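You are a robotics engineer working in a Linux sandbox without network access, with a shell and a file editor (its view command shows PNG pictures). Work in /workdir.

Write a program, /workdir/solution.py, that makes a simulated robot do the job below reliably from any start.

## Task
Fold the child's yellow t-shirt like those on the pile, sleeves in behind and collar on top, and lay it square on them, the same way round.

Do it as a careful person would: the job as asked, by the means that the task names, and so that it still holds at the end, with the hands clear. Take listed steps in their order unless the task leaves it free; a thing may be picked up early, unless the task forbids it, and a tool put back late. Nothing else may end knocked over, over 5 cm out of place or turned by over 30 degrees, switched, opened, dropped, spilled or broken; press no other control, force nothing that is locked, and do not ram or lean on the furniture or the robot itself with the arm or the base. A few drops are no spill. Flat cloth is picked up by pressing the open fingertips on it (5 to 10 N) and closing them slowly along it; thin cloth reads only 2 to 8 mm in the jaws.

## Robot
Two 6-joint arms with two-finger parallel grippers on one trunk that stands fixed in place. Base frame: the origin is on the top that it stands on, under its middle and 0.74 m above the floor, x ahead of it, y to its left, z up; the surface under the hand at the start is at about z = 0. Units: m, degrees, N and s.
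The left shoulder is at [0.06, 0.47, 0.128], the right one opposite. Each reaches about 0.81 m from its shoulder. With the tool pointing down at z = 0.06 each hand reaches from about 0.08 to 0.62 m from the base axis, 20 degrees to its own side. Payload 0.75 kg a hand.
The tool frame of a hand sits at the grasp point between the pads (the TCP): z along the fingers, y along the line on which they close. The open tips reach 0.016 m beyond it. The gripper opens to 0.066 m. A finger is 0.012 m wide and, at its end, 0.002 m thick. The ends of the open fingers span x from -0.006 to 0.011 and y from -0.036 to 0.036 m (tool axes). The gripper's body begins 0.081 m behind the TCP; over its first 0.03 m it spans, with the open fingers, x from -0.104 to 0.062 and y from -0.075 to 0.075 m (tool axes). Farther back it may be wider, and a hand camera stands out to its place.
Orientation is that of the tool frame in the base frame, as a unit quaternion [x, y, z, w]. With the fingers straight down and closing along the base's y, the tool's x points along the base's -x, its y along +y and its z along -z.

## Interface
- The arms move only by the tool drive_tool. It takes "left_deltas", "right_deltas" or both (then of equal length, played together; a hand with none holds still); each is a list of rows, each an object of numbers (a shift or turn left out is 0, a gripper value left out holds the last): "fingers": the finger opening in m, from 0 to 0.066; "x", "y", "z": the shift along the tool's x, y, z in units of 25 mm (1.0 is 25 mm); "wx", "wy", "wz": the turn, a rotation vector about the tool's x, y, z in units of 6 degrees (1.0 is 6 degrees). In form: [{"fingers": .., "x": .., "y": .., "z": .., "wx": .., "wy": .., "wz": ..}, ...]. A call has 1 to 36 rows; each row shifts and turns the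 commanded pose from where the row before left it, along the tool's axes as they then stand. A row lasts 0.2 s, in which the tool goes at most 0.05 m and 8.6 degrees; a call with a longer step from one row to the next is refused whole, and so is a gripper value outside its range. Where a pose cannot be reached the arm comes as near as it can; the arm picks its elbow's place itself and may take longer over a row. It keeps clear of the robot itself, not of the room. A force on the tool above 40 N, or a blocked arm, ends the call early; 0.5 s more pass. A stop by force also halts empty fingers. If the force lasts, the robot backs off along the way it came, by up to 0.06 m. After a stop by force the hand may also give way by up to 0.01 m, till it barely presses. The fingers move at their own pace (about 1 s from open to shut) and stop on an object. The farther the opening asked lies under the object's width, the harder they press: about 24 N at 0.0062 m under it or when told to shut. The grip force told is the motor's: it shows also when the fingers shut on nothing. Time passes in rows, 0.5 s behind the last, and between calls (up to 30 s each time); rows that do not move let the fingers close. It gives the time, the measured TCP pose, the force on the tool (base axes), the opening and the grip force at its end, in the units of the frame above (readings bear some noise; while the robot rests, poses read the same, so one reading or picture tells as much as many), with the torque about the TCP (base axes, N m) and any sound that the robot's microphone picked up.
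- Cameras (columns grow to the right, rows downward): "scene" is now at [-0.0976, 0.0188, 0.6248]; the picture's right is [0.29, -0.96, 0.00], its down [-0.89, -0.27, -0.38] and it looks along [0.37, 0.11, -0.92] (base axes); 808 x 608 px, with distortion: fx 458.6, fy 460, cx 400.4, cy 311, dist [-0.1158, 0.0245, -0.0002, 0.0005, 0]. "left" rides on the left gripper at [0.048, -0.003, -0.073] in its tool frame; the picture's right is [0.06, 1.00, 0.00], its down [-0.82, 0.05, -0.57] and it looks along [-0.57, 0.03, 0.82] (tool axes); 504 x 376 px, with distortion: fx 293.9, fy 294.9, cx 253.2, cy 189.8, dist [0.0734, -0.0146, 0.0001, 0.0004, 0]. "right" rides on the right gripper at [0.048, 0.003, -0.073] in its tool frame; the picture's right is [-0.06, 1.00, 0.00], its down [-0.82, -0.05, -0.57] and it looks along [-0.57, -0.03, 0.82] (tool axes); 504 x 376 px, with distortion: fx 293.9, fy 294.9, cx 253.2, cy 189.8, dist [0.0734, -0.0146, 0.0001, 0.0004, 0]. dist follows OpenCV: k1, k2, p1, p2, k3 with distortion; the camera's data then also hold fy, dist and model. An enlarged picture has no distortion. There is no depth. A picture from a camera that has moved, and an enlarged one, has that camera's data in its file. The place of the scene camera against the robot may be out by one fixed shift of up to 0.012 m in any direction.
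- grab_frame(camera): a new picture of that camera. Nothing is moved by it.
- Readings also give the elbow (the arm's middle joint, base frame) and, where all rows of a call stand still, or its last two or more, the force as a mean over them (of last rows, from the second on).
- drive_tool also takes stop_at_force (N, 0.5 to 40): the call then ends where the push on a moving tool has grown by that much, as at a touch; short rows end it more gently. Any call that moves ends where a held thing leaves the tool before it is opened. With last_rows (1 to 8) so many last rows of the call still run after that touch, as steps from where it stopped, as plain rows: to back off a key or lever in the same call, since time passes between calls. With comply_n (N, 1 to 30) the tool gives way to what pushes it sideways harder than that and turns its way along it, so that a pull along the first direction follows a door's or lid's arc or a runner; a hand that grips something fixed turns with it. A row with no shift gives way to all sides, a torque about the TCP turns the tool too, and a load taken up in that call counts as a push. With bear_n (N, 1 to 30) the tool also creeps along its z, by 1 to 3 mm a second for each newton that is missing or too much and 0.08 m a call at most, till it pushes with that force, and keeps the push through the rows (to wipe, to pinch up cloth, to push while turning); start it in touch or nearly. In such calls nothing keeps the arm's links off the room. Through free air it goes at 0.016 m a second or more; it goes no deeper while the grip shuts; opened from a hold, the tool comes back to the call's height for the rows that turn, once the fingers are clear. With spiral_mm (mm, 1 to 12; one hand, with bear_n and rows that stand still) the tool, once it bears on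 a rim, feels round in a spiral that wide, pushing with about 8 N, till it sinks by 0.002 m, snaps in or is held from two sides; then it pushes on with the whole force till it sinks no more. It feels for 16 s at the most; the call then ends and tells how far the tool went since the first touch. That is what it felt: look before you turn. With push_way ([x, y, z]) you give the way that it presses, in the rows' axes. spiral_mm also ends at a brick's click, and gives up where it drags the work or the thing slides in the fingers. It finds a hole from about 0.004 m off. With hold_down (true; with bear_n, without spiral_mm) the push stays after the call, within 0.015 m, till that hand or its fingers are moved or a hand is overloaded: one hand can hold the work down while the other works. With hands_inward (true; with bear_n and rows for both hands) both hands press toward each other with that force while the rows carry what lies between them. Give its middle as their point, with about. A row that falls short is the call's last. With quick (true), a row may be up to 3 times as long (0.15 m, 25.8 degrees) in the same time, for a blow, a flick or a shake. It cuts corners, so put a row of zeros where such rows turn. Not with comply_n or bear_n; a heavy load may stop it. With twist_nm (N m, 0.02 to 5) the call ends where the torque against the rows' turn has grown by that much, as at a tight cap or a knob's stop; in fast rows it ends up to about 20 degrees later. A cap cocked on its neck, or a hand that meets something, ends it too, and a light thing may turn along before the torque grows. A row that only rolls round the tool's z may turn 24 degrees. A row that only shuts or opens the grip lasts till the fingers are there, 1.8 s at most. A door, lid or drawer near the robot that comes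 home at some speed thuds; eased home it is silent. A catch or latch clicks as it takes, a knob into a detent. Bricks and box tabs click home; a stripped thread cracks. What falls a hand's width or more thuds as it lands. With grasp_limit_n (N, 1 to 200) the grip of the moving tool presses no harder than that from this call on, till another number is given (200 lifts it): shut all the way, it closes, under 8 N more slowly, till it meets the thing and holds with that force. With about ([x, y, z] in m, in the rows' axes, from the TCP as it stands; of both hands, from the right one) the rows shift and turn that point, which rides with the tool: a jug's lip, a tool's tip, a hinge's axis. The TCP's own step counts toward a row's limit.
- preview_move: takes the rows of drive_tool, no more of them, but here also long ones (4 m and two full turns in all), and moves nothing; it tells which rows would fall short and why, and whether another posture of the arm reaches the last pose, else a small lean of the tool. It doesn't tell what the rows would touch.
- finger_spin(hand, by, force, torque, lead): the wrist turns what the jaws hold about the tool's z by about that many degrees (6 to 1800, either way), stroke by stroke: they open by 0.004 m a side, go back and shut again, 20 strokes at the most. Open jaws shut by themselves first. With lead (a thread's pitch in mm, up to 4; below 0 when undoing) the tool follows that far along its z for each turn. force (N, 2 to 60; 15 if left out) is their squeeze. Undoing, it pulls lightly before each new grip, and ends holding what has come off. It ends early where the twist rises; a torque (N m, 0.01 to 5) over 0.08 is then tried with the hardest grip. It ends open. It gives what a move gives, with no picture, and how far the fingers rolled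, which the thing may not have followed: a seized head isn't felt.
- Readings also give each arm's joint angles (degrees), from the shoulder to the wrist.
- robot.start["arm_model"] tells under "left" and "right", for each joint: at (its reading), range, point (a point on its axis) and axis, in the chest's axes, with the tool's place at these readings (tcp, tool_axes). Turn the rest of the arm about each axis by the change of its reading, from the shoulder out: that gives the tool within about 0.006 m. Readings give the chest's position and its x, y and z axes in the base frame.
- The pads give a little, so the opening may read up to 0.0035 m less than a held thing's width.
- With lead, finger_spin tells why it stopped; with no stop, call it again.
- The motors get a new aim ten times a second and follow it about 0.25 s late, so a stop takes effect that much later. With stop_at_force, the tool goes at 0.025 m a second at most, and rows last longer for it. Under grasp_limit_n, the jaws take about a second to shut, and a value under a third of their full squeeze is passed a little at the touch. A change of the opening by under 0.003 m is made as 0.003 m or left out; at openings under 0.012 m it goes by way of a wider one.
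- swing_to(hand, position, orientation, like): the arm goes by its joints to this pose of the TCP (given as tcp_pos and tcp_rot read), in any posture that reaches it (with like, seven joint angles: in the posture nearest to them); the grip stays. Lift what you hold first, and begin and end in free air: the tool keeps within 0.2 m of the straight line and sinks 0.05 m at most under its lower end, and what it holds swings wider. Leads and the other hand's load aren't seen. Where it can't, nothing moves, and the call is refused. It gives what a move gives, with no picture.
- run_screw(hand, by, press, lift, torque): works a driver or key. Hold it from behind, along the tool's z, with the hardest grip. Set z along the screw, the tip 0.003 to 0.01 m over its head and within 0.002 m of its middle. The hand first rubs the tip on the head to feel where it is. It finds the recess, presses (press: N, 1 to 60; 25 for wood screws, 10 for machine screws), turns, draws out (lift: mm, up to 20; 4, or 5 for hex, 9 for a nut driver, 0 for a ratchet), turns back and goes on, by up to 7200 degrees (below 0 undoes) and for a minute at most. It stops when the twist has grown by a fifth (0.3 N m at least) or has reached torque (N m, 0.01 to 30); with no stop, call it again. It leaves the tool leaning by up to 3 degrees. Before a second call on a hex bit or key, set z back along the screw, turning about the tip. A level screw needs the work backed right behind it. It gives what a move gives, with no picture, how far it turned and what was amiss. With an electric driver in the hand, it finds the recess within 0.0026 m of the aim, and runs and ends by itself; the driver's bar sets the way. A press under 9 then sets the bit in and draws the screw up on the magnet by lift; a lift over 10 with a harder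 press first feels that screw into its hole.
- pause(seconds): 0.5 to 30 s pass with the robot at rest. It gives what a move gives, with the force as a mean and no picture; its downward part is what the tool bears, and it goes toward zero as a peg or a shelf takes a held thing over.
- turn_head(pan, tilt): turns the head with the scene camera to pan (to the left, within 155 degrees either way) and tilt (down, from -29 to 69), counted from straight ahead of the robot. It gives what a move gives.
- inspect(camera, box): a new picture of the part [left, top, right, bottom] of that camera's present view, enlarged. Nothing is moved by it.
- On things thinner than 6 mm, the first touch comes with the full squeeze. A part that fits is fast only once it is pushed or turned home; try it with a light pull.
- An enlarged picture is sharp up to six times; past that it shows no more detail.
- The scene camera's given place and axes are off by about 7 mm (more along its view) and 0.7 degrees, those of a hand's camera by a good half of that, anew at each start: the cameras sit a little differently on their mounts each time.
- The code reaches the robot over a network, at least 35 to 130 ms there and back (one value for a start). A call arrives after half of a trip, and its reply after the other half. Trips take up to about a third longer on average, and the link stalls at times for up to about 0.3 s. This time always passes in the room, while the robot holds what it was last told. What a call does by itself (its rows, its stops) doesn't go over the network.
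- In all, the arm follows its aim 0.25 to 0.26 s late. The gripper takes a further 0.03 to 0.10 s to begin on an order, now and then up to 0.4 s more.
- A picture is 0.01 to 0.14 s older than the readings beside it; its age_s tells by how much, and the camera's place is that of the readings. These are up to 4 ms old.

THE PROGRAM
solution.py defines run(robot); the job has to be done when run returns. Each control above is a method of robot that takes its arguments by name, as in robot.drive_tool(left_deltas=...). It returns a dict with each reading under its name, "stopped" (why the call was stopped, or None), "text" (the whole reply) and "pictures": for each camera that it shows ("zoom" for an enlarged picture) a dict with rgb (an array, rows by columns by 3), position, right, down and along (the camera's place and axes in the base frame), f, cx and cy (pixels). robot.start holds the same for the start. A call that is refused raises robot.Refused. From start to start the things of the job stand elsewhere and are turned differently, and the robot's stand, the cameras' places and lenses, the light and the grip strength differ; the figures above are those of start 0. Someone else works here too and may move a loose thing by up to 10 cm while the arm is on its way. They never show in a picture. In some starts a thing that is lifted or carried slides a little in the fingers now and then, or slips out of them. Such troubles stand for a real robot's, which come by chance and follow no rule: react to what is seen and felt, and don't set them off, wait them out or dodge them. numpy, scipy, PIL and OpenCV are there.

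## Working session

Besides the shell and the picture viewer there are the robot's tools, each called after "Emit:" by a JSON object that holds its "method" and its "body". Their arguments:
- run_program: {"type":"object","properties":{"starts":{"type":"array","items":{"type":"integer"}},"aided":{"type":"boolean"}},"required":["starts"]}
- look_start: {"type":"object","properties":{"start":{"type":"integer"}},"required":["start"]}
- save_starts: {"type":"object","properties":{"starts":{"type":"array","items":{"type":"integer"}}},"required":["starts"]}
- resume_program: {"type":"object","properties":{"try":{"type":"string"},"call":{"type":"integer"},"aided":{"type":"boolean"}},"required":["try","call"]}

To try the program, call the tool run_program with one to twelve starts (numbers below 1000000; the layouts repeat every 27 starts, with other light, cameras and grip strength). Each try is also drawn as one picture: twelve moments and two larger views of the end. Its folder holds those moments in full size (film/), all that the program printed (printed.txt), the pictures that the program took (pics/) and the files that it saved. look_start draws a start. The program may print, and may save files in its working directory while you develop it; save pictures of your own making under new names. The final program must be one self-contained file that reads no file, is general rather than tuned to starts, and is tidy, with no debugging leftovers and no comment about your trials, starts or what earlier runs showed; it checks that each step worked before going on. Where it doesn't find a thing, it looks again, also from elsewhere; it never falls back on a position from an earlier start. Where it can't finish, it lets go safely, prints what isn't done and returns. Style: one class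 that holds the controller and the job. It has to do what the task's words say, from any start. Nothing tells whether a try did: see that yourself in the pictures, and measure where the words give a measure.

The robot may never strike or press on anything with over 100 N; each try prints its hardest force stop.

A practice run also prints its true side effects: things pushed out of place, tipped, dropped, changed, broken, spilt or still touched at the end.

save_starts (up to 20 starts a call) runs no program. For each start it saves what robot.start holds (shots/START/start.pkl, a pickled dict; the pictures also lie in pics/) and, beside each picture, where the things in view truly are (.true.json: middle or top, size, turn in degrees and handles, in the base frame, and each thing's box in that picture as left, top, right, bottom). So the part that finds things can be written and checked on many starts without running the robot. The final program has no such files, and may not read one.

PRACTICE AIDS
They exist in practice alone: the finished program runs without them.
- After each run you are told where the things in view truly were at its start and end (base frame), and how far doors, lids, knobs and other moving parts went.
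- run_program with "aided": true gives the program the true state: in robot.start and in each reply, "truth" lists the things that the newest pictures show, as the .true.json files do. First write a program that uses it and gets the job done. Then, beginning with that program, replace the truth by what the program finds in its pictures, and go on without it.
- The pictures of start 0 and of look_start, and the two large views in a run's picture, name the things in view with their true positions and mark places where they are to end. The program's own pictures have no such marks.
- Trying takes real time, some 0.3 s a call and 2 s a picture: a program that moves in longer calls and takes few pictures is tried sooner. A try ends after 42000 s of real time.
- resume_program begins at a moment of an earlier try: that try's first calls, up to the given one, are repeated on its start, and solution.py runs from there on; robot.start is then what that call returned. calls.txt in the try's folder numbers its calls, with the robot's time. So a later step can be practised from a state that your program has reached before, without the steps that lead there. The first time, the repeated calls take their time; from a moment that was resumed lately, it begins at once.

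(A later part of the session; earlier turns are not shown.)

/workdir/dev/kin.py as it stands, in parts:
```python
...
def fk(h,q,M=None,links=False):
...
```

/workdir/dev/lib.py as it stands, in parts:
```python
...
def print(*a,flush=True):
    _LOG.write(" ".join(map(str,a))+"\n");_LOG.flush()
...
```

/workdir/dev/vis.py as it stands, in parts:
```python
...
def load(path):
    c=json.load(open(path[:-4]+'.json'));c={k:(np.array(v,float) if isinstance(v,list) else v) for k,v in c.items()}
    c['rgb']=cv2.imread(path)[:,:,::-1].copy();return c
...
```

```bash
cd /workdir; cat dev/e5.py; cat dev/e8.py; cat dev/kin.py; cat dev/vis.py; cat dev/cal.py; cat dev/tv.py; cat dev/mont.py
```

```text
def side(j,sg,tip,hem,travel,two):
    far,near=('right','left') if sg>0 else ('left','right')
    RR=down(90*sg,40,90*sg);b=np.array(tip)-.01*hd(90*sg)
    RL=down(45*sg);a=np.array(hem)
    N=lambda *t:{near:t} if two else {}
    j.go('over',**{far:(b+.1*Z,RR,.066)},**N(a+.1*Z,RL,.066),v=.045)
    j.go('low',**{far:(b+.028*Z,RR)},**N(a+.02*Z,RL),v=.025)
    C=cloud(j.pic(far,'far'),b);tip=C[np.argmax(C@hd(105*sg))];b=tip-.008*hd(105*sg)
    if two:
        C=cloud(j.pic(near,'near'),a);hem=C[np.argmax(C@hd(45*sg))];a=hem-.014*hd(45*sg)
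    print(tip,hem)
    j.go('low',**{far:(b+.022*Z,RR,.036)},**N(a+.013*Z,RL,.04),n=3)
    press(j,{far:b+.005*Z,**({near:a} if two else {})})
    if two: j.pic(near,'near')
    shut(j,{far:(.036,0*Z),**N(.04,0*Z)})
    j.pic(far,'far')
    if two: j.pic(near,'near')
    yf=b[1]-sg*travel/2
    def arc(p,R,ph,k,dx=0,extra=0):
        d=p[1]-yf+sg*extra
        return (np.array([p[0]+dx*ph/np.pi,p[1]+d*(np.cos(ph)-1),.006+(k*abs(d)+.012)*np.sin(ph)+.008*ph/np.pi]),R,0)
    ph=np.linspace(0,np.pi,15)[1:]
    P={far:[arc(b,down(90*sg,40+22*t/np.pi,90*sg),t,.8,dx=-.008) for t in ph]}
    if two: P[near]=[arc(a,down(sg*(45+45*t/np.pi),15*t/np.pi,90*sg),t,.8) for t in ph]
    j.play('fold',**P)
    j.pic('scene','S',[240,180,580,435])
    j.play('open',**{h:j.line(h,j.cmd[h][0]-.005*hd(90*sg)+.003*Z,None,3,.025) for h in P})
    j.go('rise',**{h:(j.cmd[h][0]+.07*Z-.04*hd(90*sg),j.cmd[h][1]) for h in P},v=.025)
    j.go('away',left=([.3,.25,.2],down(-45)),right=([.3,-.2,.2],down(45)),v=.045)
    j.pic('scene','S',[260,200,580,440]);j.dump()
def run(robot):
    j=J(robot)
    robot.turn_head(pan=10,tilt=60)
    side(j,1,[.156,.24,0],[.424,.155,0],.19,False)
    side(j,-1,[.16,-.195,0],[.428,-.11,0],.19,True)
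POSES=[([.36,.13,.10],0,0,0),([.20,.15,.12],60,0,0),([.22,.16,.15],-90,0,0),([.33,.04,.12],-60,0,0),([.17,-.10,.07],-90,35,-90),([.16,-.16,.04],-90,40,-90),([.18,.04,.05],-90,55,-90),
 ([.30,.30,.15],-120,0,0),([.36,.30,.14],-100,30,180),([.36,.14,.04],-90,15,-90),([.24,.12,.12],-150,0,0),([.28,.08,.06],-90,30,180),([.2,.2,.10],0,15,180),([.36,.13,.10],0,0,0)]
def run(robot):
    j=J(robot)
    j.rep('head',robot.turn_head(pan=15,tilt=56),[])
    home={'left':([.3,.3,.24],down(-35),.066),'right':([.3,-.3,.24],down(35),.066)}
    j.go('home',**home,v=.045)
    j.pic('scene','S');j.pic('scene','Z',[220,200,640,515])
    for h,sg in(('left',1),('right',-1)):
        for i,(p,yaw,tilt,tw) in enumerate(POSES):
            p=np.array([p[0],.02+sg*(p[1]-.02)-(.03 if sg<0 else 0),p[2]])
            j.go(f'{h[0]}{i}',**{h:(p,down(yaw*sg,tilt,tw*sg))},v=.04)
            j.pic(h,f'{h[0]}{i}')
            if i in(0,4,5,6,8,11): j.pic('scene',f'S{h[0]}{i}')
        j.go('home',**{h:home[h]},v=.045)
import pickle, numpy as np
from scipy.spatial.transform import Rotation as Rot
from scipy.optimize import least_squares
S=pickle.load(open('/workdir/shots/0/start.pkl','rb'))
CH=np.array([0,0,0.128])
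def fk(h,q,M=None,links=False):
    m=(M or S['arm_model'])[h]
    R=np.eye(3);t=np.zeros(3);pts=[]
    for i in range(7):
        a=np.array(m['axis'][i]);p=np.array(m['point'][i])
        pts.append(R@p+t+CH)
        if not a.any(): continue
        r=Rot.from_rotvec(a/np.linalg.norm(a)*np.radians(q[i]-m['at'][i])).as_matrix()
        t=t+R@(p-r@p);R=R@r
    P=R@np.array(m['tcp'])+t+CH;A=R@np.array(m['tool_axes']).T
    return (P,A,pts) if links else (P,A)
def ik(h,P,A,q0=None):
    m=S['arm_model'][h];idx=[0,1,3,4,5,6]
    q0=np.array(m['at'] if q0 is None else q0,float)
    lo=np.array(m['range'])[idx,0];hi=np.array(m['range'])[idx,1]
    def f(x):
        q=q0.copy();q[idx]=x;p,a=fk(h,q)
        return np.r_[p-P,0.2*Rot.from_matrix(a@A.T).as_rotvec()]
    r=least_squares(f,np.clip(q0[idx],lo+.1,hi-.1),bounds=(lo,hi))
    q=q0.copy();q[idx]=r.x
    return q,np.linalg.norm(r.fun)
def down(yaw=0,tilt=0,toward=0):
    """tool pointing down, turned by yaw about z, then its fingers leaned by tilt toward the heading `toward`"""
    R=Rot.from_euler('z',yaw,degrees=True)*Rot.from_quat([0,1,0,0])
    t=np.radians(toward)
    return (Rot.from_rotvec(np.radians(tilt)*np.array([np.sin(t),-np.cos(t),0]))*R).as_matrix()
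if __name__=='__main__':
    for h,P,tw in [('right',[.41,.15,.016],60),('right',[.17,.2,.016],80),('right',[.17,.15,.016],80),('right',[.12,.14,.016],80),('left',[.41,-.11,.016],-60),('left',[.17,-.17,.016],-80),('left',[.41,.02,.016],-50),('right',[.41,.02,.016],50)]:
        for tilt in (0,10,20,30,40,50,60):
            q,e=ik(h,np.array(P),down(0,tilt,tw))
            print(h,P,tilt,q.round(),round(e,4))
import json,pickle,cv2,numpy as np
def load(path):
    c=json.load(open(path[:-4]+'.json'));c={k:(np.array(v,float) if isinstance(v,list) else v) for k,v in c.items()}
    c['rgb']=cv2.imread(path)[:,:,::-1].copy();return c
def proj(c,P):
    d=np.asarray(P,float)-c['position'];z=d@c['along'];x=d@c['right']/z;y=d@c['down']/z
    if c.get('dist') is not None:
        k1,k2,p1,p2,k3=c['dist'];r=x*x+y*y;g=1+k1*r+k2*r*r+k3*r**3
        x,y=x*g+2*p1*x*y+p2*(r+2*x*x),y*g+p1*(r+2*y*y)+2*p2*x*y
    return np.stack([c['f']*x+c['cx'],c.get('fy',c['f'])*y+c['cy']],-1)
def top(c,z=0.003,x=(0.0,0.5),y=(-0.3,0.55),res=0.001):
    X,Y=np.meshgrid(np.arange(x[1],x[0],-res),np.arange(y[1],y[0],-res),indexing='ij')
    uv=proj(c,np.stack([X,Y,X*0+z],-1)).astype(np.float32)
    return cv2.remap(c['rgb'],uv[...,0],uv[...,1],cv2.INTER_CUBIC)
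def grid(im,x,y,res,step=.05):
    im=im[:,:,::-1].copy()
    for v in np.arange(np.ceil(x[0]/step)*step,x[1],step):
        r=int(round((x[1]-v)/res));im[r:r+1,::4]=255;cv2.putText(im,f'{v:.2f}',(0,r-2),0,.35,(255,255,255),1)
    for v in np.arange(np.ceil(y[0]/step)*step,y[1],step):
        r=int(round((y[1]-v)/res));im[::4,r:r+1]=255;cv2.putText(im,f'{v:.2f}',(r+2,10),0,.35,(255,255,255),1)
    return im
import sys,glob,re
from vis import *
from kin import fk,Rot,least_squares
from scipy.ndimage import map_coordinates
from mont import mont
def yellow(rgb):
    h=cv2.cvtColor(cv2.GaussianBlur(rgb,(0,0),.7),cv2.COLOR_RGB2HSV);return ((h[...,0]>14)&(h[...,0]<36)&(h[...,1]>120)&(h[...,2]>50)).astype(np.uint8)
def rays(c,uv):
    K=np.array([[c['f'],0,c['cx']],[0,c.get('fy',c['f']),c['cy']],[0,0,1]])
    n=cv2.undistortPoints(uv.astype(float)[:,None],K,c.get('dist'))[:,0];return np.c_[n,np.ones(len(n))]
def axes(c): return Rot.from_matrix(np.array([c['right'],c['down'],c['along']]).T).as_matrix()
def outline(c):
    m=yellow(c['rgb']);n,lab,st,_=cv2.connectedComponentsWithStats(m)
    if n<2: return np.zeros((0,2))
    m=(lab==1+np.argmax(st[1:,4])).astype(np.uint8)
    v=c['rgb'].max(2);dark=cv2.dilate(((v<.55*np.median(v[m>0]))).astype(np.uint8),np.ones((9,9)))
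    p=max(cv2.findContours(m,0,1)[0],key=len)[:,0];h,w=m.shape
    ok=(dark[p[:,1],p[:,0]]==0)&(p.min(1)>3)&(p[:,0]<w-4)&(p[:,1]<h-4)
    return p[ok][::6]
def data(d):
    L={n:o for n,c,o in pickle.load(open(d+'log.pkl','rb'))}
    sc=load(d+'p02_Z.png');m=yellow(sc['rgb']);n,lab,st,_=cv2.connectedComponentsWithStats(m);m=(lab==1+np.argmax(st[1:,4])).astype(np.uint8)
    m=cv2.morphologyEx(m,cv2.MORPH_CLOSE,np.ones((5,5)))
    sd=cv2.GaussianBlur(cv2.distanceTransform(1-m,2,5)-cv2.distanceTransform(m,2,5),(0,0),1.5)*.72/sc['f']
    V=[]
    for f in sorted(glob.glob(d+'p*.png')):
        k=re.match(r'p\d+_([lr]\d+)\.png',f.split('/')[-1])
        if not k: continue
        k=k[1];h='left' if k[0]=='l' else 'right';c=load(f);o=L[k];p=outline(c)
        if len(p)<10: continue
        R=Rot.from_quat(o[h+'_tcp_rot']).as_matrix();P=np.array(o[h+'_tcp_pos'])
        r=rays(c,p);w=r@axes(c).T;ok=w[:,2]/np.linalg.norm(w,axis=1)<-.4
        V.append(dict(k=k,h=h,q=np.array(o[h+'_joint angles']),r=r[ok],A=R.T@axes(c),t=R.T@(c['position']-P),P=P,R=R,c=c,p=p[ok]))
    return sc,sd,V
rv=lambda v:Rot.from_rotvec(np.radians(v)).as_matrix()
def scam(sc,x):
    A=axes(sc)@rv(x[:3]);return dict(sc,right=A[:,0],down=A[:,1],along=A[:,2],position=sc['position']+x[3:6]*1e-3)
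def true(v,x):
    o=x[6:18] if v['h']=='left' else x[18:30]
    dq=np.insert(o[:6],2,0)
    if len(x)>30:
        P0,R0,pts=fk(v['h'],v['q'],links=True);rad=lambda p:np.hypot(*(p-pts[1])[:2])
        dq=dq+np.array([0,x[30]*(rad(pts[3])+rad(pts[5]))/.7,0,x[31]*(rad(pts[5])-rad(pts[3]))/.3,0,x[32]*(rad(P0)-rad(pts[5]))/.2,0])
    P0,R0=fk(v['h'],v['q']);P,R=fk(v['h'],v['q']+dq)
    P=v['P']+P-P0;R=R@R0.T@v['R']
    return P,R,P+R@(v['t']+o[9:12]*1e-3),R@v['A']@rv(o[6:9])
def res(v,C,A,s,sd):
    w=v['r']@A.T;G=C+w*((.002-C[2])/w[:,2])[:,None];uv=proj(s,G)
    return map_coordinates(sd,uv[:,::-1].T,order=1,mode='nearest')*1e3
def fit(sc,sd,V,flex=False):
    sig=np.r_[[.5]*3,[8]*3,([2.]*6+[.3]*3+[3]*3)*2,[2.]*(3*flex)]
    x=np.zeros(len(sig))
    for fs in(8,2):
        def f(x):
            s=scam(sc,x);r=np.concatenate([res(v,*true(v,x)[2:],s,sd) for v in V])
            return np.r_[np.sign(r)*np.sqrt(np.log1p((r/fs)**2))*fs/2/3,x/sig]
        x=least_squares(f,x,x_scale=sig,diff_step=None,max_nfev=15).x
    return x
if __name__=='__main__':
  np.set_printoptions(suppress=True,precision=1,linewidth=170)
  for d in sys.argv[1:]:
    sc,sd,V=data(d)
    for flex in(False,True):
        x=fit(sc,sd,V,flex);s=scam(sc,x)
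        print(d,'scene',x[:6],'\n L',x[6:18],'\n R',x[18:30],x[30:])
        print(' med',np.array([np.median(abs(res(v,*true(v,x)[2:],s,sd))) for v in V]))
        print(' truth',map_coordinates(sd,proj(s,[[.424,.1,.002],[.424,-.06,.002],[.35,.155,.002],[.35,-.114,.002]])[:,::-1].T,order=1)*1e3)
    pickle.dump(x,open(d+'x.pkl','wb'))
import sys;sys.path.insert(0,'/workdir/dev')
from vis import *;from mont import mont
x=(.03,.47);y=(float(sys.argv[1]),float(sys.argv[2]));fs=sys.argv[3:]
mont([grid(top(load(f),x=x,y=y,res=.0006),x,y,.0006) for f in fs],min(len(fs),3),int((y[1]-y[0])/.0006))
import sys,cv2,numpy as np,os
def mont(files,cols=2,w=750,out='/workdir/m.png'):
    ims=[]
    for f in files:
        im=cv2.imread(f) if isinstance(f,str) else f
        im=cv2.resize(im,(w,int(w*im.shape[0]/im.shape[1])),interpolation=cv2.INTER_AREA if im.shape[1]>w else cv2.INTER_CUBIC)
        if isinstance(f,str): cv2.putText(im,os.path.basename(f)[:-4],(4,16),0,.5,(255,255,255),1,cv2.LINE_AA)
        ims.append(im)
    h=max(i.shape[0] for i in ims)
    ims=[np.pad(i,((0,h-i.shape[0]),(0,0),(0,0))) for i in ims]
    while len(ims)%cols: ims.append(ims[0]*0)
    cv2.imwrite(out,np.vstack([np.hstack(ims[i:i+cols]) for i in range(0,len(ims),cols)]))
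if __name__=='__main__': mont(sys.argv[3:],int(sys.argv[1]),int(sys.argv[2]))
```

View /workdir/start0/pics/000_scene.png

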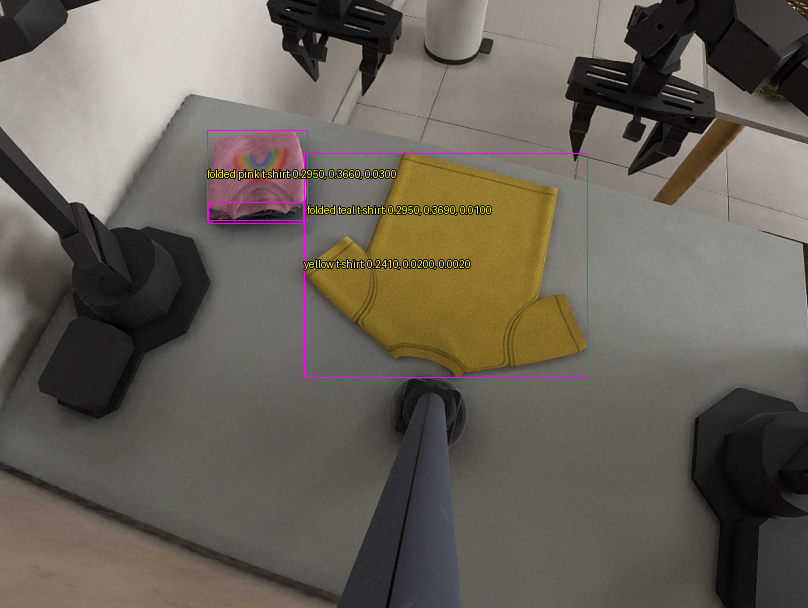

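```bash
cd /workdir; ls runs/007_start0 runs/006_start0; cat runs/007_start0/calls.txt | cut -c1-150; python3 dev/mont.py 3 560 runs/007_start0/p*_S.png runs/006_start0/p*_S.png
```

```text
runs/006_start0:
calls.txt
film
film.png
log.pkl
p01_L.json
p01_L.png
p02_R.json
p02_R.png
p03_L.json
p03_L.png
p04_R.json
p04_R.png
p05_L.json
p05_L.png
p06_R.json
p06_R.png
p07_L.json
p07_L.png
p08_R.json
p08_R.png
p09_S.json
p09_S.png
p10_L.json
p10_L.png
p11_R.json
p11_R.png
p12_S.json
p12_S.png
p13_S.json
p13_S.png
pics
printed.txt
solution.py

runs/007_start0:
calls.txt
film
film.png
log.pkl
p01_far.json
p01_far.png
p02_far.json
p02_far.png
p03_S.json
p03_S.png
p04_S.json
p04_S.png
p05_far.json
p05_far.png
p06_near.json
p06_near.png
p07_near.json
p07_near.png
p08_far.json
p08_far.png
p09_near.json
p09_near.png
p10_S.json
p10_S.png
p11_S.json
p11_S.png
pics
printed.txt
solution.py
1 1.2 s turn_head
2 4.3 s drive_tool
3 5.5 s drive_tool
4 5.6 s grab_frame
5 6.8 s drive_tool
6 7.9 s drive_tool
7 8.7 s drive_tool
8 12.0 s drive_tool
9 12.1 s grab_frame
10 15.5 s drive_tool
11 15.5 s inspect
12 16.8 s drive_tool
13 18.2 s drive_tool
14 21.3 s drive_tool
15 21.4 s inspect
16 24.4 s drive_tool
17 25.8 s drive_tool
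18 25.8 s grab_frame
19 25.9 s grab_frame
20 27.1 s drive_tool
21 28.3 s drive_tool
22 29.1 s drive_tool
23 29.8 s drive_tool
24 30.6 s drive_tool
25 30.7 s grab_frame
26 34.2 s drive_tool
27 34.2 s grab_frame
28 34.3 s grab_frame
29 36.5 s drive_tool
30 36.6 s inspect
31 37.9 s drive_tool
32 38.7 s drive_tool
33 42.7 s drive_tool
34 42.8 s inspect
```

View /workdir/m.png

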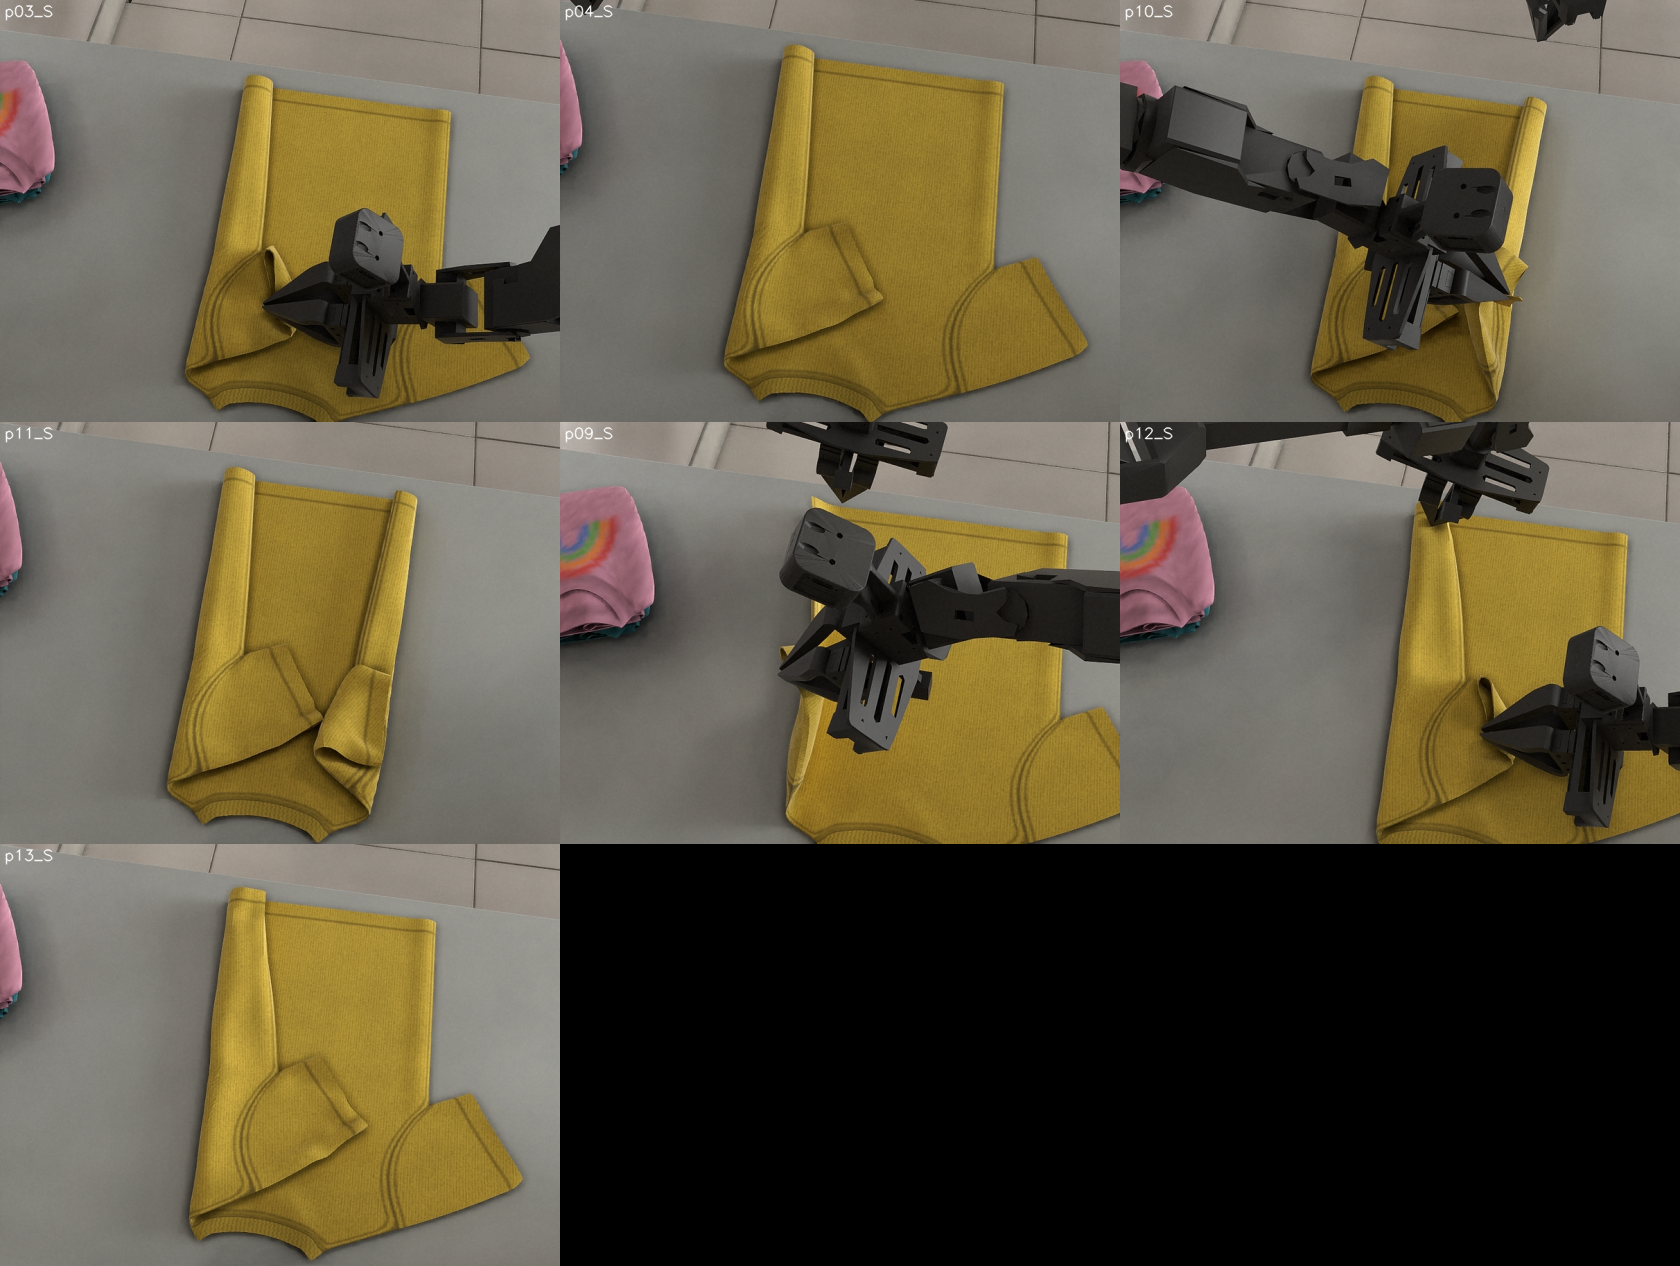

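```bash
cd /workdir/dev; sed -i 's|\*.72/sc\[.f.\]$|.astype(float)*.72/sc["f"]|; s/diff_step=None,max_nfev=15/max_nfev=25/' cal.py; grep -n "astype(float)\*" cal.py; time python3 cal.py ../runs/010_start0/ ../runs/010_start1/ ../runs/010_start2/
```

```text
24:    sd=cv2.GaussianBlur(cv2.distanceTransform(1-m,2,5)-cv2.distanceTransform(m,2,5),(0,0),1.5).astype(float)*.72/sc["f"]
../runs/010_start0/ scene [-0.2  0.6  0.7 -3.9 -9.4 -6.1] 
 L [ 2.7  0.8 -1.  -5.1 -2.2 -1.4 -0.3 -0.1  0.   2.3 -4.5 -0.6] 
 R [-1.2  0.7 -0.6  1.9  0.6 -0.3  0.1 -0.  -0.  -1.  -2.2  3.6] []
 med [0.6 1.  0.8 0.8 0.6 0.3 nan 0.6 0.5 1.  0.7 0.5 0.8 0.2 1.  0.4 0.4 0.9 1.1 1.2 nan 1.3 0.7 0.7 0.4 0.9 0.7 0.5]
 truth [-4.4 -3.1  0.9 -1. ]
../runs/010_start0/ scene [-0.1  0.6  0.8 -3.6 -9.5 -6.4] 
 L [ 2.7  0.7 -0.2 -5.1 -2.  -1.4 -0.2 -0.1  0.   2.  -4.4 -0. ] 
 R [-1.2  0.6  0.2  1.9  0.7 -0.3  0.2 -0.  -0.  -1.3 -2.2  4.3] [ 0.1 -0.9  0. ]
 med [0.4 0.9 0.6 0.7 0.6 0.3 nan 0.6 0.7 0.7 0.7 0.7 0.5 0.4 1.  0.3 0.5 1.  1.2 0.9 nan 1.2 0.7 1.1 0.4 1.1 0.8 0.5]
 truth [-4.6 -3.2  1.1 -1. ]
../runs/010_start1/ scene [  0.1   0.1   0.1   2.2  -5.8 -14.2] 
 L [-0.8  0.2 -0.1  3.4  1.3  1.6 -0.2  0.1  0.1 -6.  -3.   1.4] 
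 R [ 1.2  0.1 -0.9 -2.2  1.5 -1.5 -0.1 -0.1 -0.1  0.2 -0.5 -1.1] []
 med [2.3 1.9 1.1 1.7 0.8 0.6 nan 8.7 0.8 0.3 0.7 1.3 0.8 0.3 0.7 1.  0.8 0.2 0.6 1.  nan 0.7 4.2 0.9 0.7 0.5 1.2 0.7]
 truth [ 2.   2.3 -1.1  0.2]
../runs/010_start1/ scene [  0.1   0.2   0.1   2.1  -5.5 -13.5] 
 L [-0.8 -0.  -1.   3.4  1.6  1.5 -0.2  0.1  0.1 -6.3 -2.6  2.7] 
 R [ 1.1 -0.3 -1.5 -2.2  1.6 -1.5 -0.1 -0.  -0.  -0.  -0.8 -0.2] [0.2 0.6 0.4]
 med [2.2 1.4 1.2 1.1 0.7 0.7 nan 8.5 0.8 0.6 0.9 1.2 0.7 0.2 0.6 1.  0.9 0.3 0.6 0.8 nan 0.7 4.4 1.  0.7 0.5 1.4 0.7]
 truth [ 1.6  2.  -0.6 -0.7]
../runs/010_start2/ scene [-0.3  0.3  0.5 -5.8 -2.8  5.6] 
 L [ 1.5  0.3  0.2 -2.8 -0.6  2.6  0.2  0.1 -0.  -4.7 -0.4  3.1] 
 R [ 1.   0.7 -0.2 -2.7  0.6 -1.2 -0.  -0.1 -0.1 -2.2  0.9 -2.1] []
 med [0.5 0.9 1.3 0.6 0.9 0.3 nan 0.9 0.7 0.4 1.2 0.9 0.8 0.3 0.3 0.3 0.7 0.3 0.8 0.5 nan 0.8 0.5 0.5 0.6 0.4 0.3 0.3]
 truth [ 3.   3.2  1.5 -1.5]
../runs/010_start2/ scene [-0.2  0.3  0.6 -5.  -2.9  4. ] 
 L [ 1.4  1.1  0.2 -2.9 -0.1  2.6  0.2  0.1 -0.  -4.4 -0.1  3. ] 
 R [ 0.8  1.3  0.2 -2.7  0.9 -1.2 -0.1 -0.1 -0.1 -2.1  1.1 -2.1] [-0.4 -0.9  0.1]
 med [0.4 0.3 1.2 0.3 1.  0.3 nan 0.9 0.4 0.4 1.  0.5 0.4 0.2 0.3 0.3 0.8 0.3 0.9 0.5 nan 0.9 0.5 0.2 0.6 0.4 0.4 0.2]
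 truth [ 1.1  1.6  2.1 -2.1]
numpy/_core/fromnumeric.py:3860: RuntimeWarning: Mean of empty slice.
  return _methods._mean(a, axis=axis, dtype=dtype,
numpy/_core/_methods.py:144: RuntimeWarning: invalid value encountered in scalar divide
  ret = ret.dtype.type(ret / rcount)

real	0m45.043s
user	1m0.251s
sys	0m0.233s
```

```bash
cd /workdir/dev; cat > t5.py <<'E'
import pickle,numpy as np
from kin import *
np.set_printoptions(suppress=True,precision=2,linewidth=170)
for s in (0,1,2):
  M=pickle.load(open(f'../shots/{s}/start.pkl','rb'))['arm_model']
  L=pickle.load(open(f'../runs/010_start{s}/log.pkl','rb'))
  for h in('left','right'):
    rows=[];prev=None
    for n,c,o in L:
        q=np.array(o[h+'_joint angles'])
        if prev is not None and n[0]==h[0] and n!='home' and n!='head':
            P,A,pts=fk(h,q,M,True);R=Rot.from_quat(o[h+'_tcp_rot']);p=np.array(o[h+'_tcp_pos'])
            Rc=Rot.from_quat(c[h][1]);pc=c[h][0]-Rc.apply([0,0,.016])
            Jm=[]
            for i in(0,1,3,4,5,6):
                d=np.zeros(7);d[i]=.01;P2,A2=fk(h,q+d,M);Jm.append(np.r_[P2-P,Rot.from_matrix(A2@A.T).as_rotvec()]/.01)
            e=np.linalg.solve(np.array(Jm).T,np.r_[p-pc,(R*Rc.inv()).as_rotvec()])
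            rows.append(np.r_[e,(q-prev)[[0,1,3,4,5,6]]])
            if s==0: print(h[0],n,'model',((P-p)*1e3).round(1),'err',((p-pc)*1e3).round(),e,(q-prev)[[0,1,3,4,5,6]].round(),q[5])
        prev=q
    r=np.array(rows)
    for j in range(6):
        X=np.c_[np.ones(len(r)),np.tanh(r[:,6+j]/1)];b=np.linalg.lstsq(X,r[:,j],rcond=None)[0]
        print(s,h,j,b,'sd',r[:,j].std().round(2),(r[:,j]-X@b).std().round(2))
print({k:np.array(v) for k,v in M['left'].items()})
E
python3 t5.py
```

```text
l l0 model [-0.2 -0.5 -0.2] err [-1.  5.  1.] [-0.23 -0.7   0.95 -0.15  0.09 -0.42] [ 13.  32. -14.  -0. -18.  47.] 76.2
l l1 model [-0.1  0.3  0.1] err [ 3. -1. -2.] [-0.03  0.59 -0.35 -0.57  0.04 -0.11] [ 18. -19.  23.  -0.  -4.  78.] 72.3
l l2 model [ 0.3 -0.4  0.4] err [-2.  2. -6.] [ 0.5   0.53  0.62 -0.47 -0.02  0.69] [  -3.   -2.   -3.    0.    6. -153.] 77.9
l l3 model [-0.4  0.1 -0.1] err [-3.  1.  0.] [ 0.38 -0.47  0.77 -0.35  0.03 -0.17] [ -5.  31. -41.   0.   9.  24.] 86.8
l l4 model [-0.1 -0.2  0.4] err [3. 1. 3.] [-0.08 -0.3  -0.39 -1.74  0.82  1.15] [ 18.  -5.  25.  13. -54. -20.] 33.2
l l5 model [-0.3 -0.1 -0.4] err [ 4.  6. -3.] [-0.33 -0.28  0.67 -1.57  0.67  0.46] [  2.  11. -10.   2.  -6.  -0.] 27.6
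l l6 model [ 0.  -0.2  0.2] err [ 2. -2. -3.] [ 0.18  0.71 -0.86 -0.64 -1.03  0.23] [ -13.  -28.   56.  111.   -3. -121.] 24.8
l l7 model [-0.1  0.1 -0.3] err [-4. -1. -4.] [ 0.37 -0.05  0.86  0.45 -0.37  0.67] [ -29.  -20.  -20. -125.   52.   60.] 76.5
l l8 model [-0.   0.2 -0.3] err [-2.  0.  0.] [ 0.07 -0.57  0.72 -0.   -0.37 -0.48] [-13.  28. -29.  11.  28.   6.] 104.4
l l9 model [-0.2  0.  -0.2] err [ 2. -0.  6.] [-0.24 -0.56 -0.33  0.3   0.46 -0.68] [ 20.  -1.  16.   3. -53.  22.] 51.5
l l10 model [-0.   0.2 -0.3] err [ 0.  3. -9.] [-0.1   0.77  0.66 -0.24 -0.3   0.71] [ 20.  -7.  -5. -15.  23. -30.] 74.3
l l11 model [ 0.2 -0.  -0.2] err [-1.  2.  0.] [ 0.16 -0.4   0.54 -0.59 -0.   -0.21] [-13.  26. -25.  22.  18.  43.] 92.8
l l12 model [-0.  -0.4 -0. ] err [ 3. -1. -1.] [-0.42  0.47 -0.31 -0.05 -0.2  -0.55] [  4. -35.  41.  -9. -17.  93.] 75.5
l l13 model [-0.1 -0.4  0.5] err [-3. -0.  1.] [ 0.31 -0.2   0.13  0.02  0.39  0.19] [ -5.  20. -30. -12.   1.  -1.] 76.5
0 left 0 [ 0.04 -0.24] sd 0.28 0.14
0 left 1 [-0.08 -0.38] sd 0.51 0.36
0 left 2 [ 0.11 -0.55] sd 0.57 0.22
0 left 3 [-0.36 -0.36] sd 0.6 0.52
0 left 4 [ 0.01 -0.12] sd 0.46 0.45
0 left 5 [ 0.2  -0.45] sd 0.55 0.36
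r r0 model [ 0.1 -0.4  0.1] err [-1. -3.  2.] [-0.2  -0.61  0.62  0.25  0.05 -0.6 ] [ 14.  34. -17.  -0. -17.  48.] 77.1
r r1 model [-0.2 -0.2  0. ] err [ 3.  1. -2.] [-0.1   0.47 -0.23 -0.37 -0.31 -0.39] [ 18. -19.  23.  -0.  -5.  78.] 72.4
r r2 model [-0.1 -0.3 -0.1] err [-2. -2. -6.] [ 0.4   0.26  0.8  -0.36 -0.34  0.65] [  -3.   -2.   -3.    0.    6. -152.] 77.9
r r3 model [-0.2 -0.1  0.1] err [-2. -2.  1.] [ 0.22 -0.57  0.76 -0.3  -0.03 -0.44] [ -5.  32. -43.   0.  10.  24.] 88.2
r r4 model [ 0.3 -0.4 -0.2] err [3. 0. 5.] [-0.03 -0.38 -0.38 -1.54  0.37  1.26] [ 18.  -6.  26.  13. -54. -20.] 33.7
r r5 model [0.6 0.2 0.1] err [ 3. -5. -2.] [-0.28 -0.34  0.57 -0.91  0.68 -0.08] [  2.  11. -10.   2.  -5.  -0.] 29.1
r r6 model [ 0.1 -0.4 -0.2] err [ 2.  4. -1.] [ 0.38  0.55 -0.92  0.1  -1.11 -0.08] [ -12.  -29.   58.  112.   -5. -122.] 23.7
r r7 model [ 0.2 -0.1  0.2] err [-4.  0. -6.] [-0.08  0.15  1.08  0.89 -0.61  0.1 ] [ -29.  -20.  -18. -126.   52.   61.] 76.2
r r8 model [0.2 0.4 0.4] err [-3. -1. -1.] [-0.04 -0.7   1.19  0.31 -0.62 -0.58] [-13.  28. -29.  12.  28.   7.] 104.2
r r9 model [-0.2  0.3  0.3] err [2. 1. 6.] [-0.26 -0.5  -0.32  0.48  0.16 -0.59] [ 19.  -0.  15.   2. -53.  21.] 51.5
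r r10 model [ 0.2 -0.1  0.1] err [ 1. -3. -7.] [-0.25  0.61  0.58 -0.09 -0.15  0.52] [ 20.  -7.  -5. -15.  24. -31.] 75.0
r r11 model [0.1 0.2 0.4] err [-1. -1.  1.] [ 0.33 -0.36  0.22 -0.56 -0.01 -0.08] [-12.  26. -26.  22.  19.  44.] 93.6
r r12 model [-0.4  0.1  0. ] err [ 3.  2. -1.] [-0.16  0.5  -0.55 -0.03 -0.2  -0.28] [  4. -35.  42. -10. -18.  93.] 75.6
r r13 model [-0.5  0.1  0.5] err [-4. -1.  1.] [ 0.07 -0.62  0.7   0.51  0.04  0.19] [ -5.  20. -30. -12.   2.  -1.] 77.2
0 right 0 [-0.   -0.18] sd 0.23 0.14
0 right 1 [-0.15 -0.41] sd 0.48 0.27
0 right 2 [ 0.12 -0.6 ] sd 0.63 0.26
0 right 3 [-0.09 -0.31] sd 0.61 0.55
0 right 4 [-0.15 -0.1 ] sd 0.43 0.42
0 right 5 [ 0.06 -0.43] sd 0.52 0.33
1 left 0 [ 0.01 -0.24] sd 0.3 0.19
1 left 1 [-0.15 -0.37] sd 0.48 0.32
1 left 2 [ 0.12 -0.75] sd 0.85 0.45
1 left 3 [-0.24 -0.33] sd 0.63 0.56
1 left 4 [-0.02 -0.21] sd 0.53 0.49
1 left 5 [ 0.26 -0.62] sd 0.74 0.48
1 right 0 [ 0.03 -0.31] sd 0.36 0.18
1 right 1 [-0.2 -0.3] sd 0.44 0.33
1 right 2 [ 0.28 -0.52] sd 0.65 0.42
1 right 3 [-0.   -0.46] sd 0.71 0.6
1 right 4 [-0.18 -0.24] sd 0.48 0.42
1 right 5 [ 0.36 -0.55] sd 0.64 0.39
2 left 0 [ 0.1  -0.18] sd 0.27 0.19
2 left 1 [-0.15 -0.44] sd 0.57 0.38
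2 left 2 [ 0.18 -0.52] sd 0.55 0.22
2 left 3 [-0.26 -0.33] sd 0.93 0.89
2 left 4 [-0.17 -0.12] sd 0.47 0.45
2 left 5 [ 0.17 -0.47] sd 0.85 0.72
2 right 0 [-0.05 -0.21] sd 0.32 0.24
2 right 1 [-0.29 -0.45] sd 0.61 0.43
2 right 2 [ 0.18 -0.75] sd 0.8 0.34
2 right 3 [-0.12 -0.44] sd 0.67 0.56
2 right 4 [-0.14 -0.24] sd 0.46 0.4
2 right 5 [ 0.   -0.55] sd 0.59 0.29
{'at': array([42.99, 16.58,  0.  , 72.45,  0.03, 92.34, 42.67]), 'range': array([[-175.,  175.],
       [-104.,   70.],
       [   0.,    0.],
       [   2.,  178.],
       [-175.,  175.],
       [-105.,  126.],
       [-175.,  175.]]), 'point': array([[ 0.06,  0.47, -0.05],
       [ 0.06,  0.47,  0.  ],
       [ 0.06,  0.47,  0.  ],
       [ 0.16,  0.37,  0.27],
       [ 0.31,  0.24,  0.27],
       [ 0.38,  0.17,  0.28],
       [ 0.38,  0.17,  0.17]]), 'axis': array([[ 0.  ,  0.  , -1.  ],
       [ 0.68,  0.73,  0.  ],
       [ 0.  ,  0.  ,  0.  ],
       [ 0.68,  0.73,  0.  ],
       [-0.73,  0.68, -0.02],
       [ 0.68,  0.73, -0.  ],
       [ 0.02, -0.02,  1.  ]]), 'slides': array([False, False, False, False, False, False, False]), 'tcp': array([0.38, 0.17, 0.08]), 'tool_axes': array([[-1.  ,  0.  ,  0.02],
       [ 0.01,  1.  ,  0.02],
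       [-0.02,  0.02, -1.  ]])}
```

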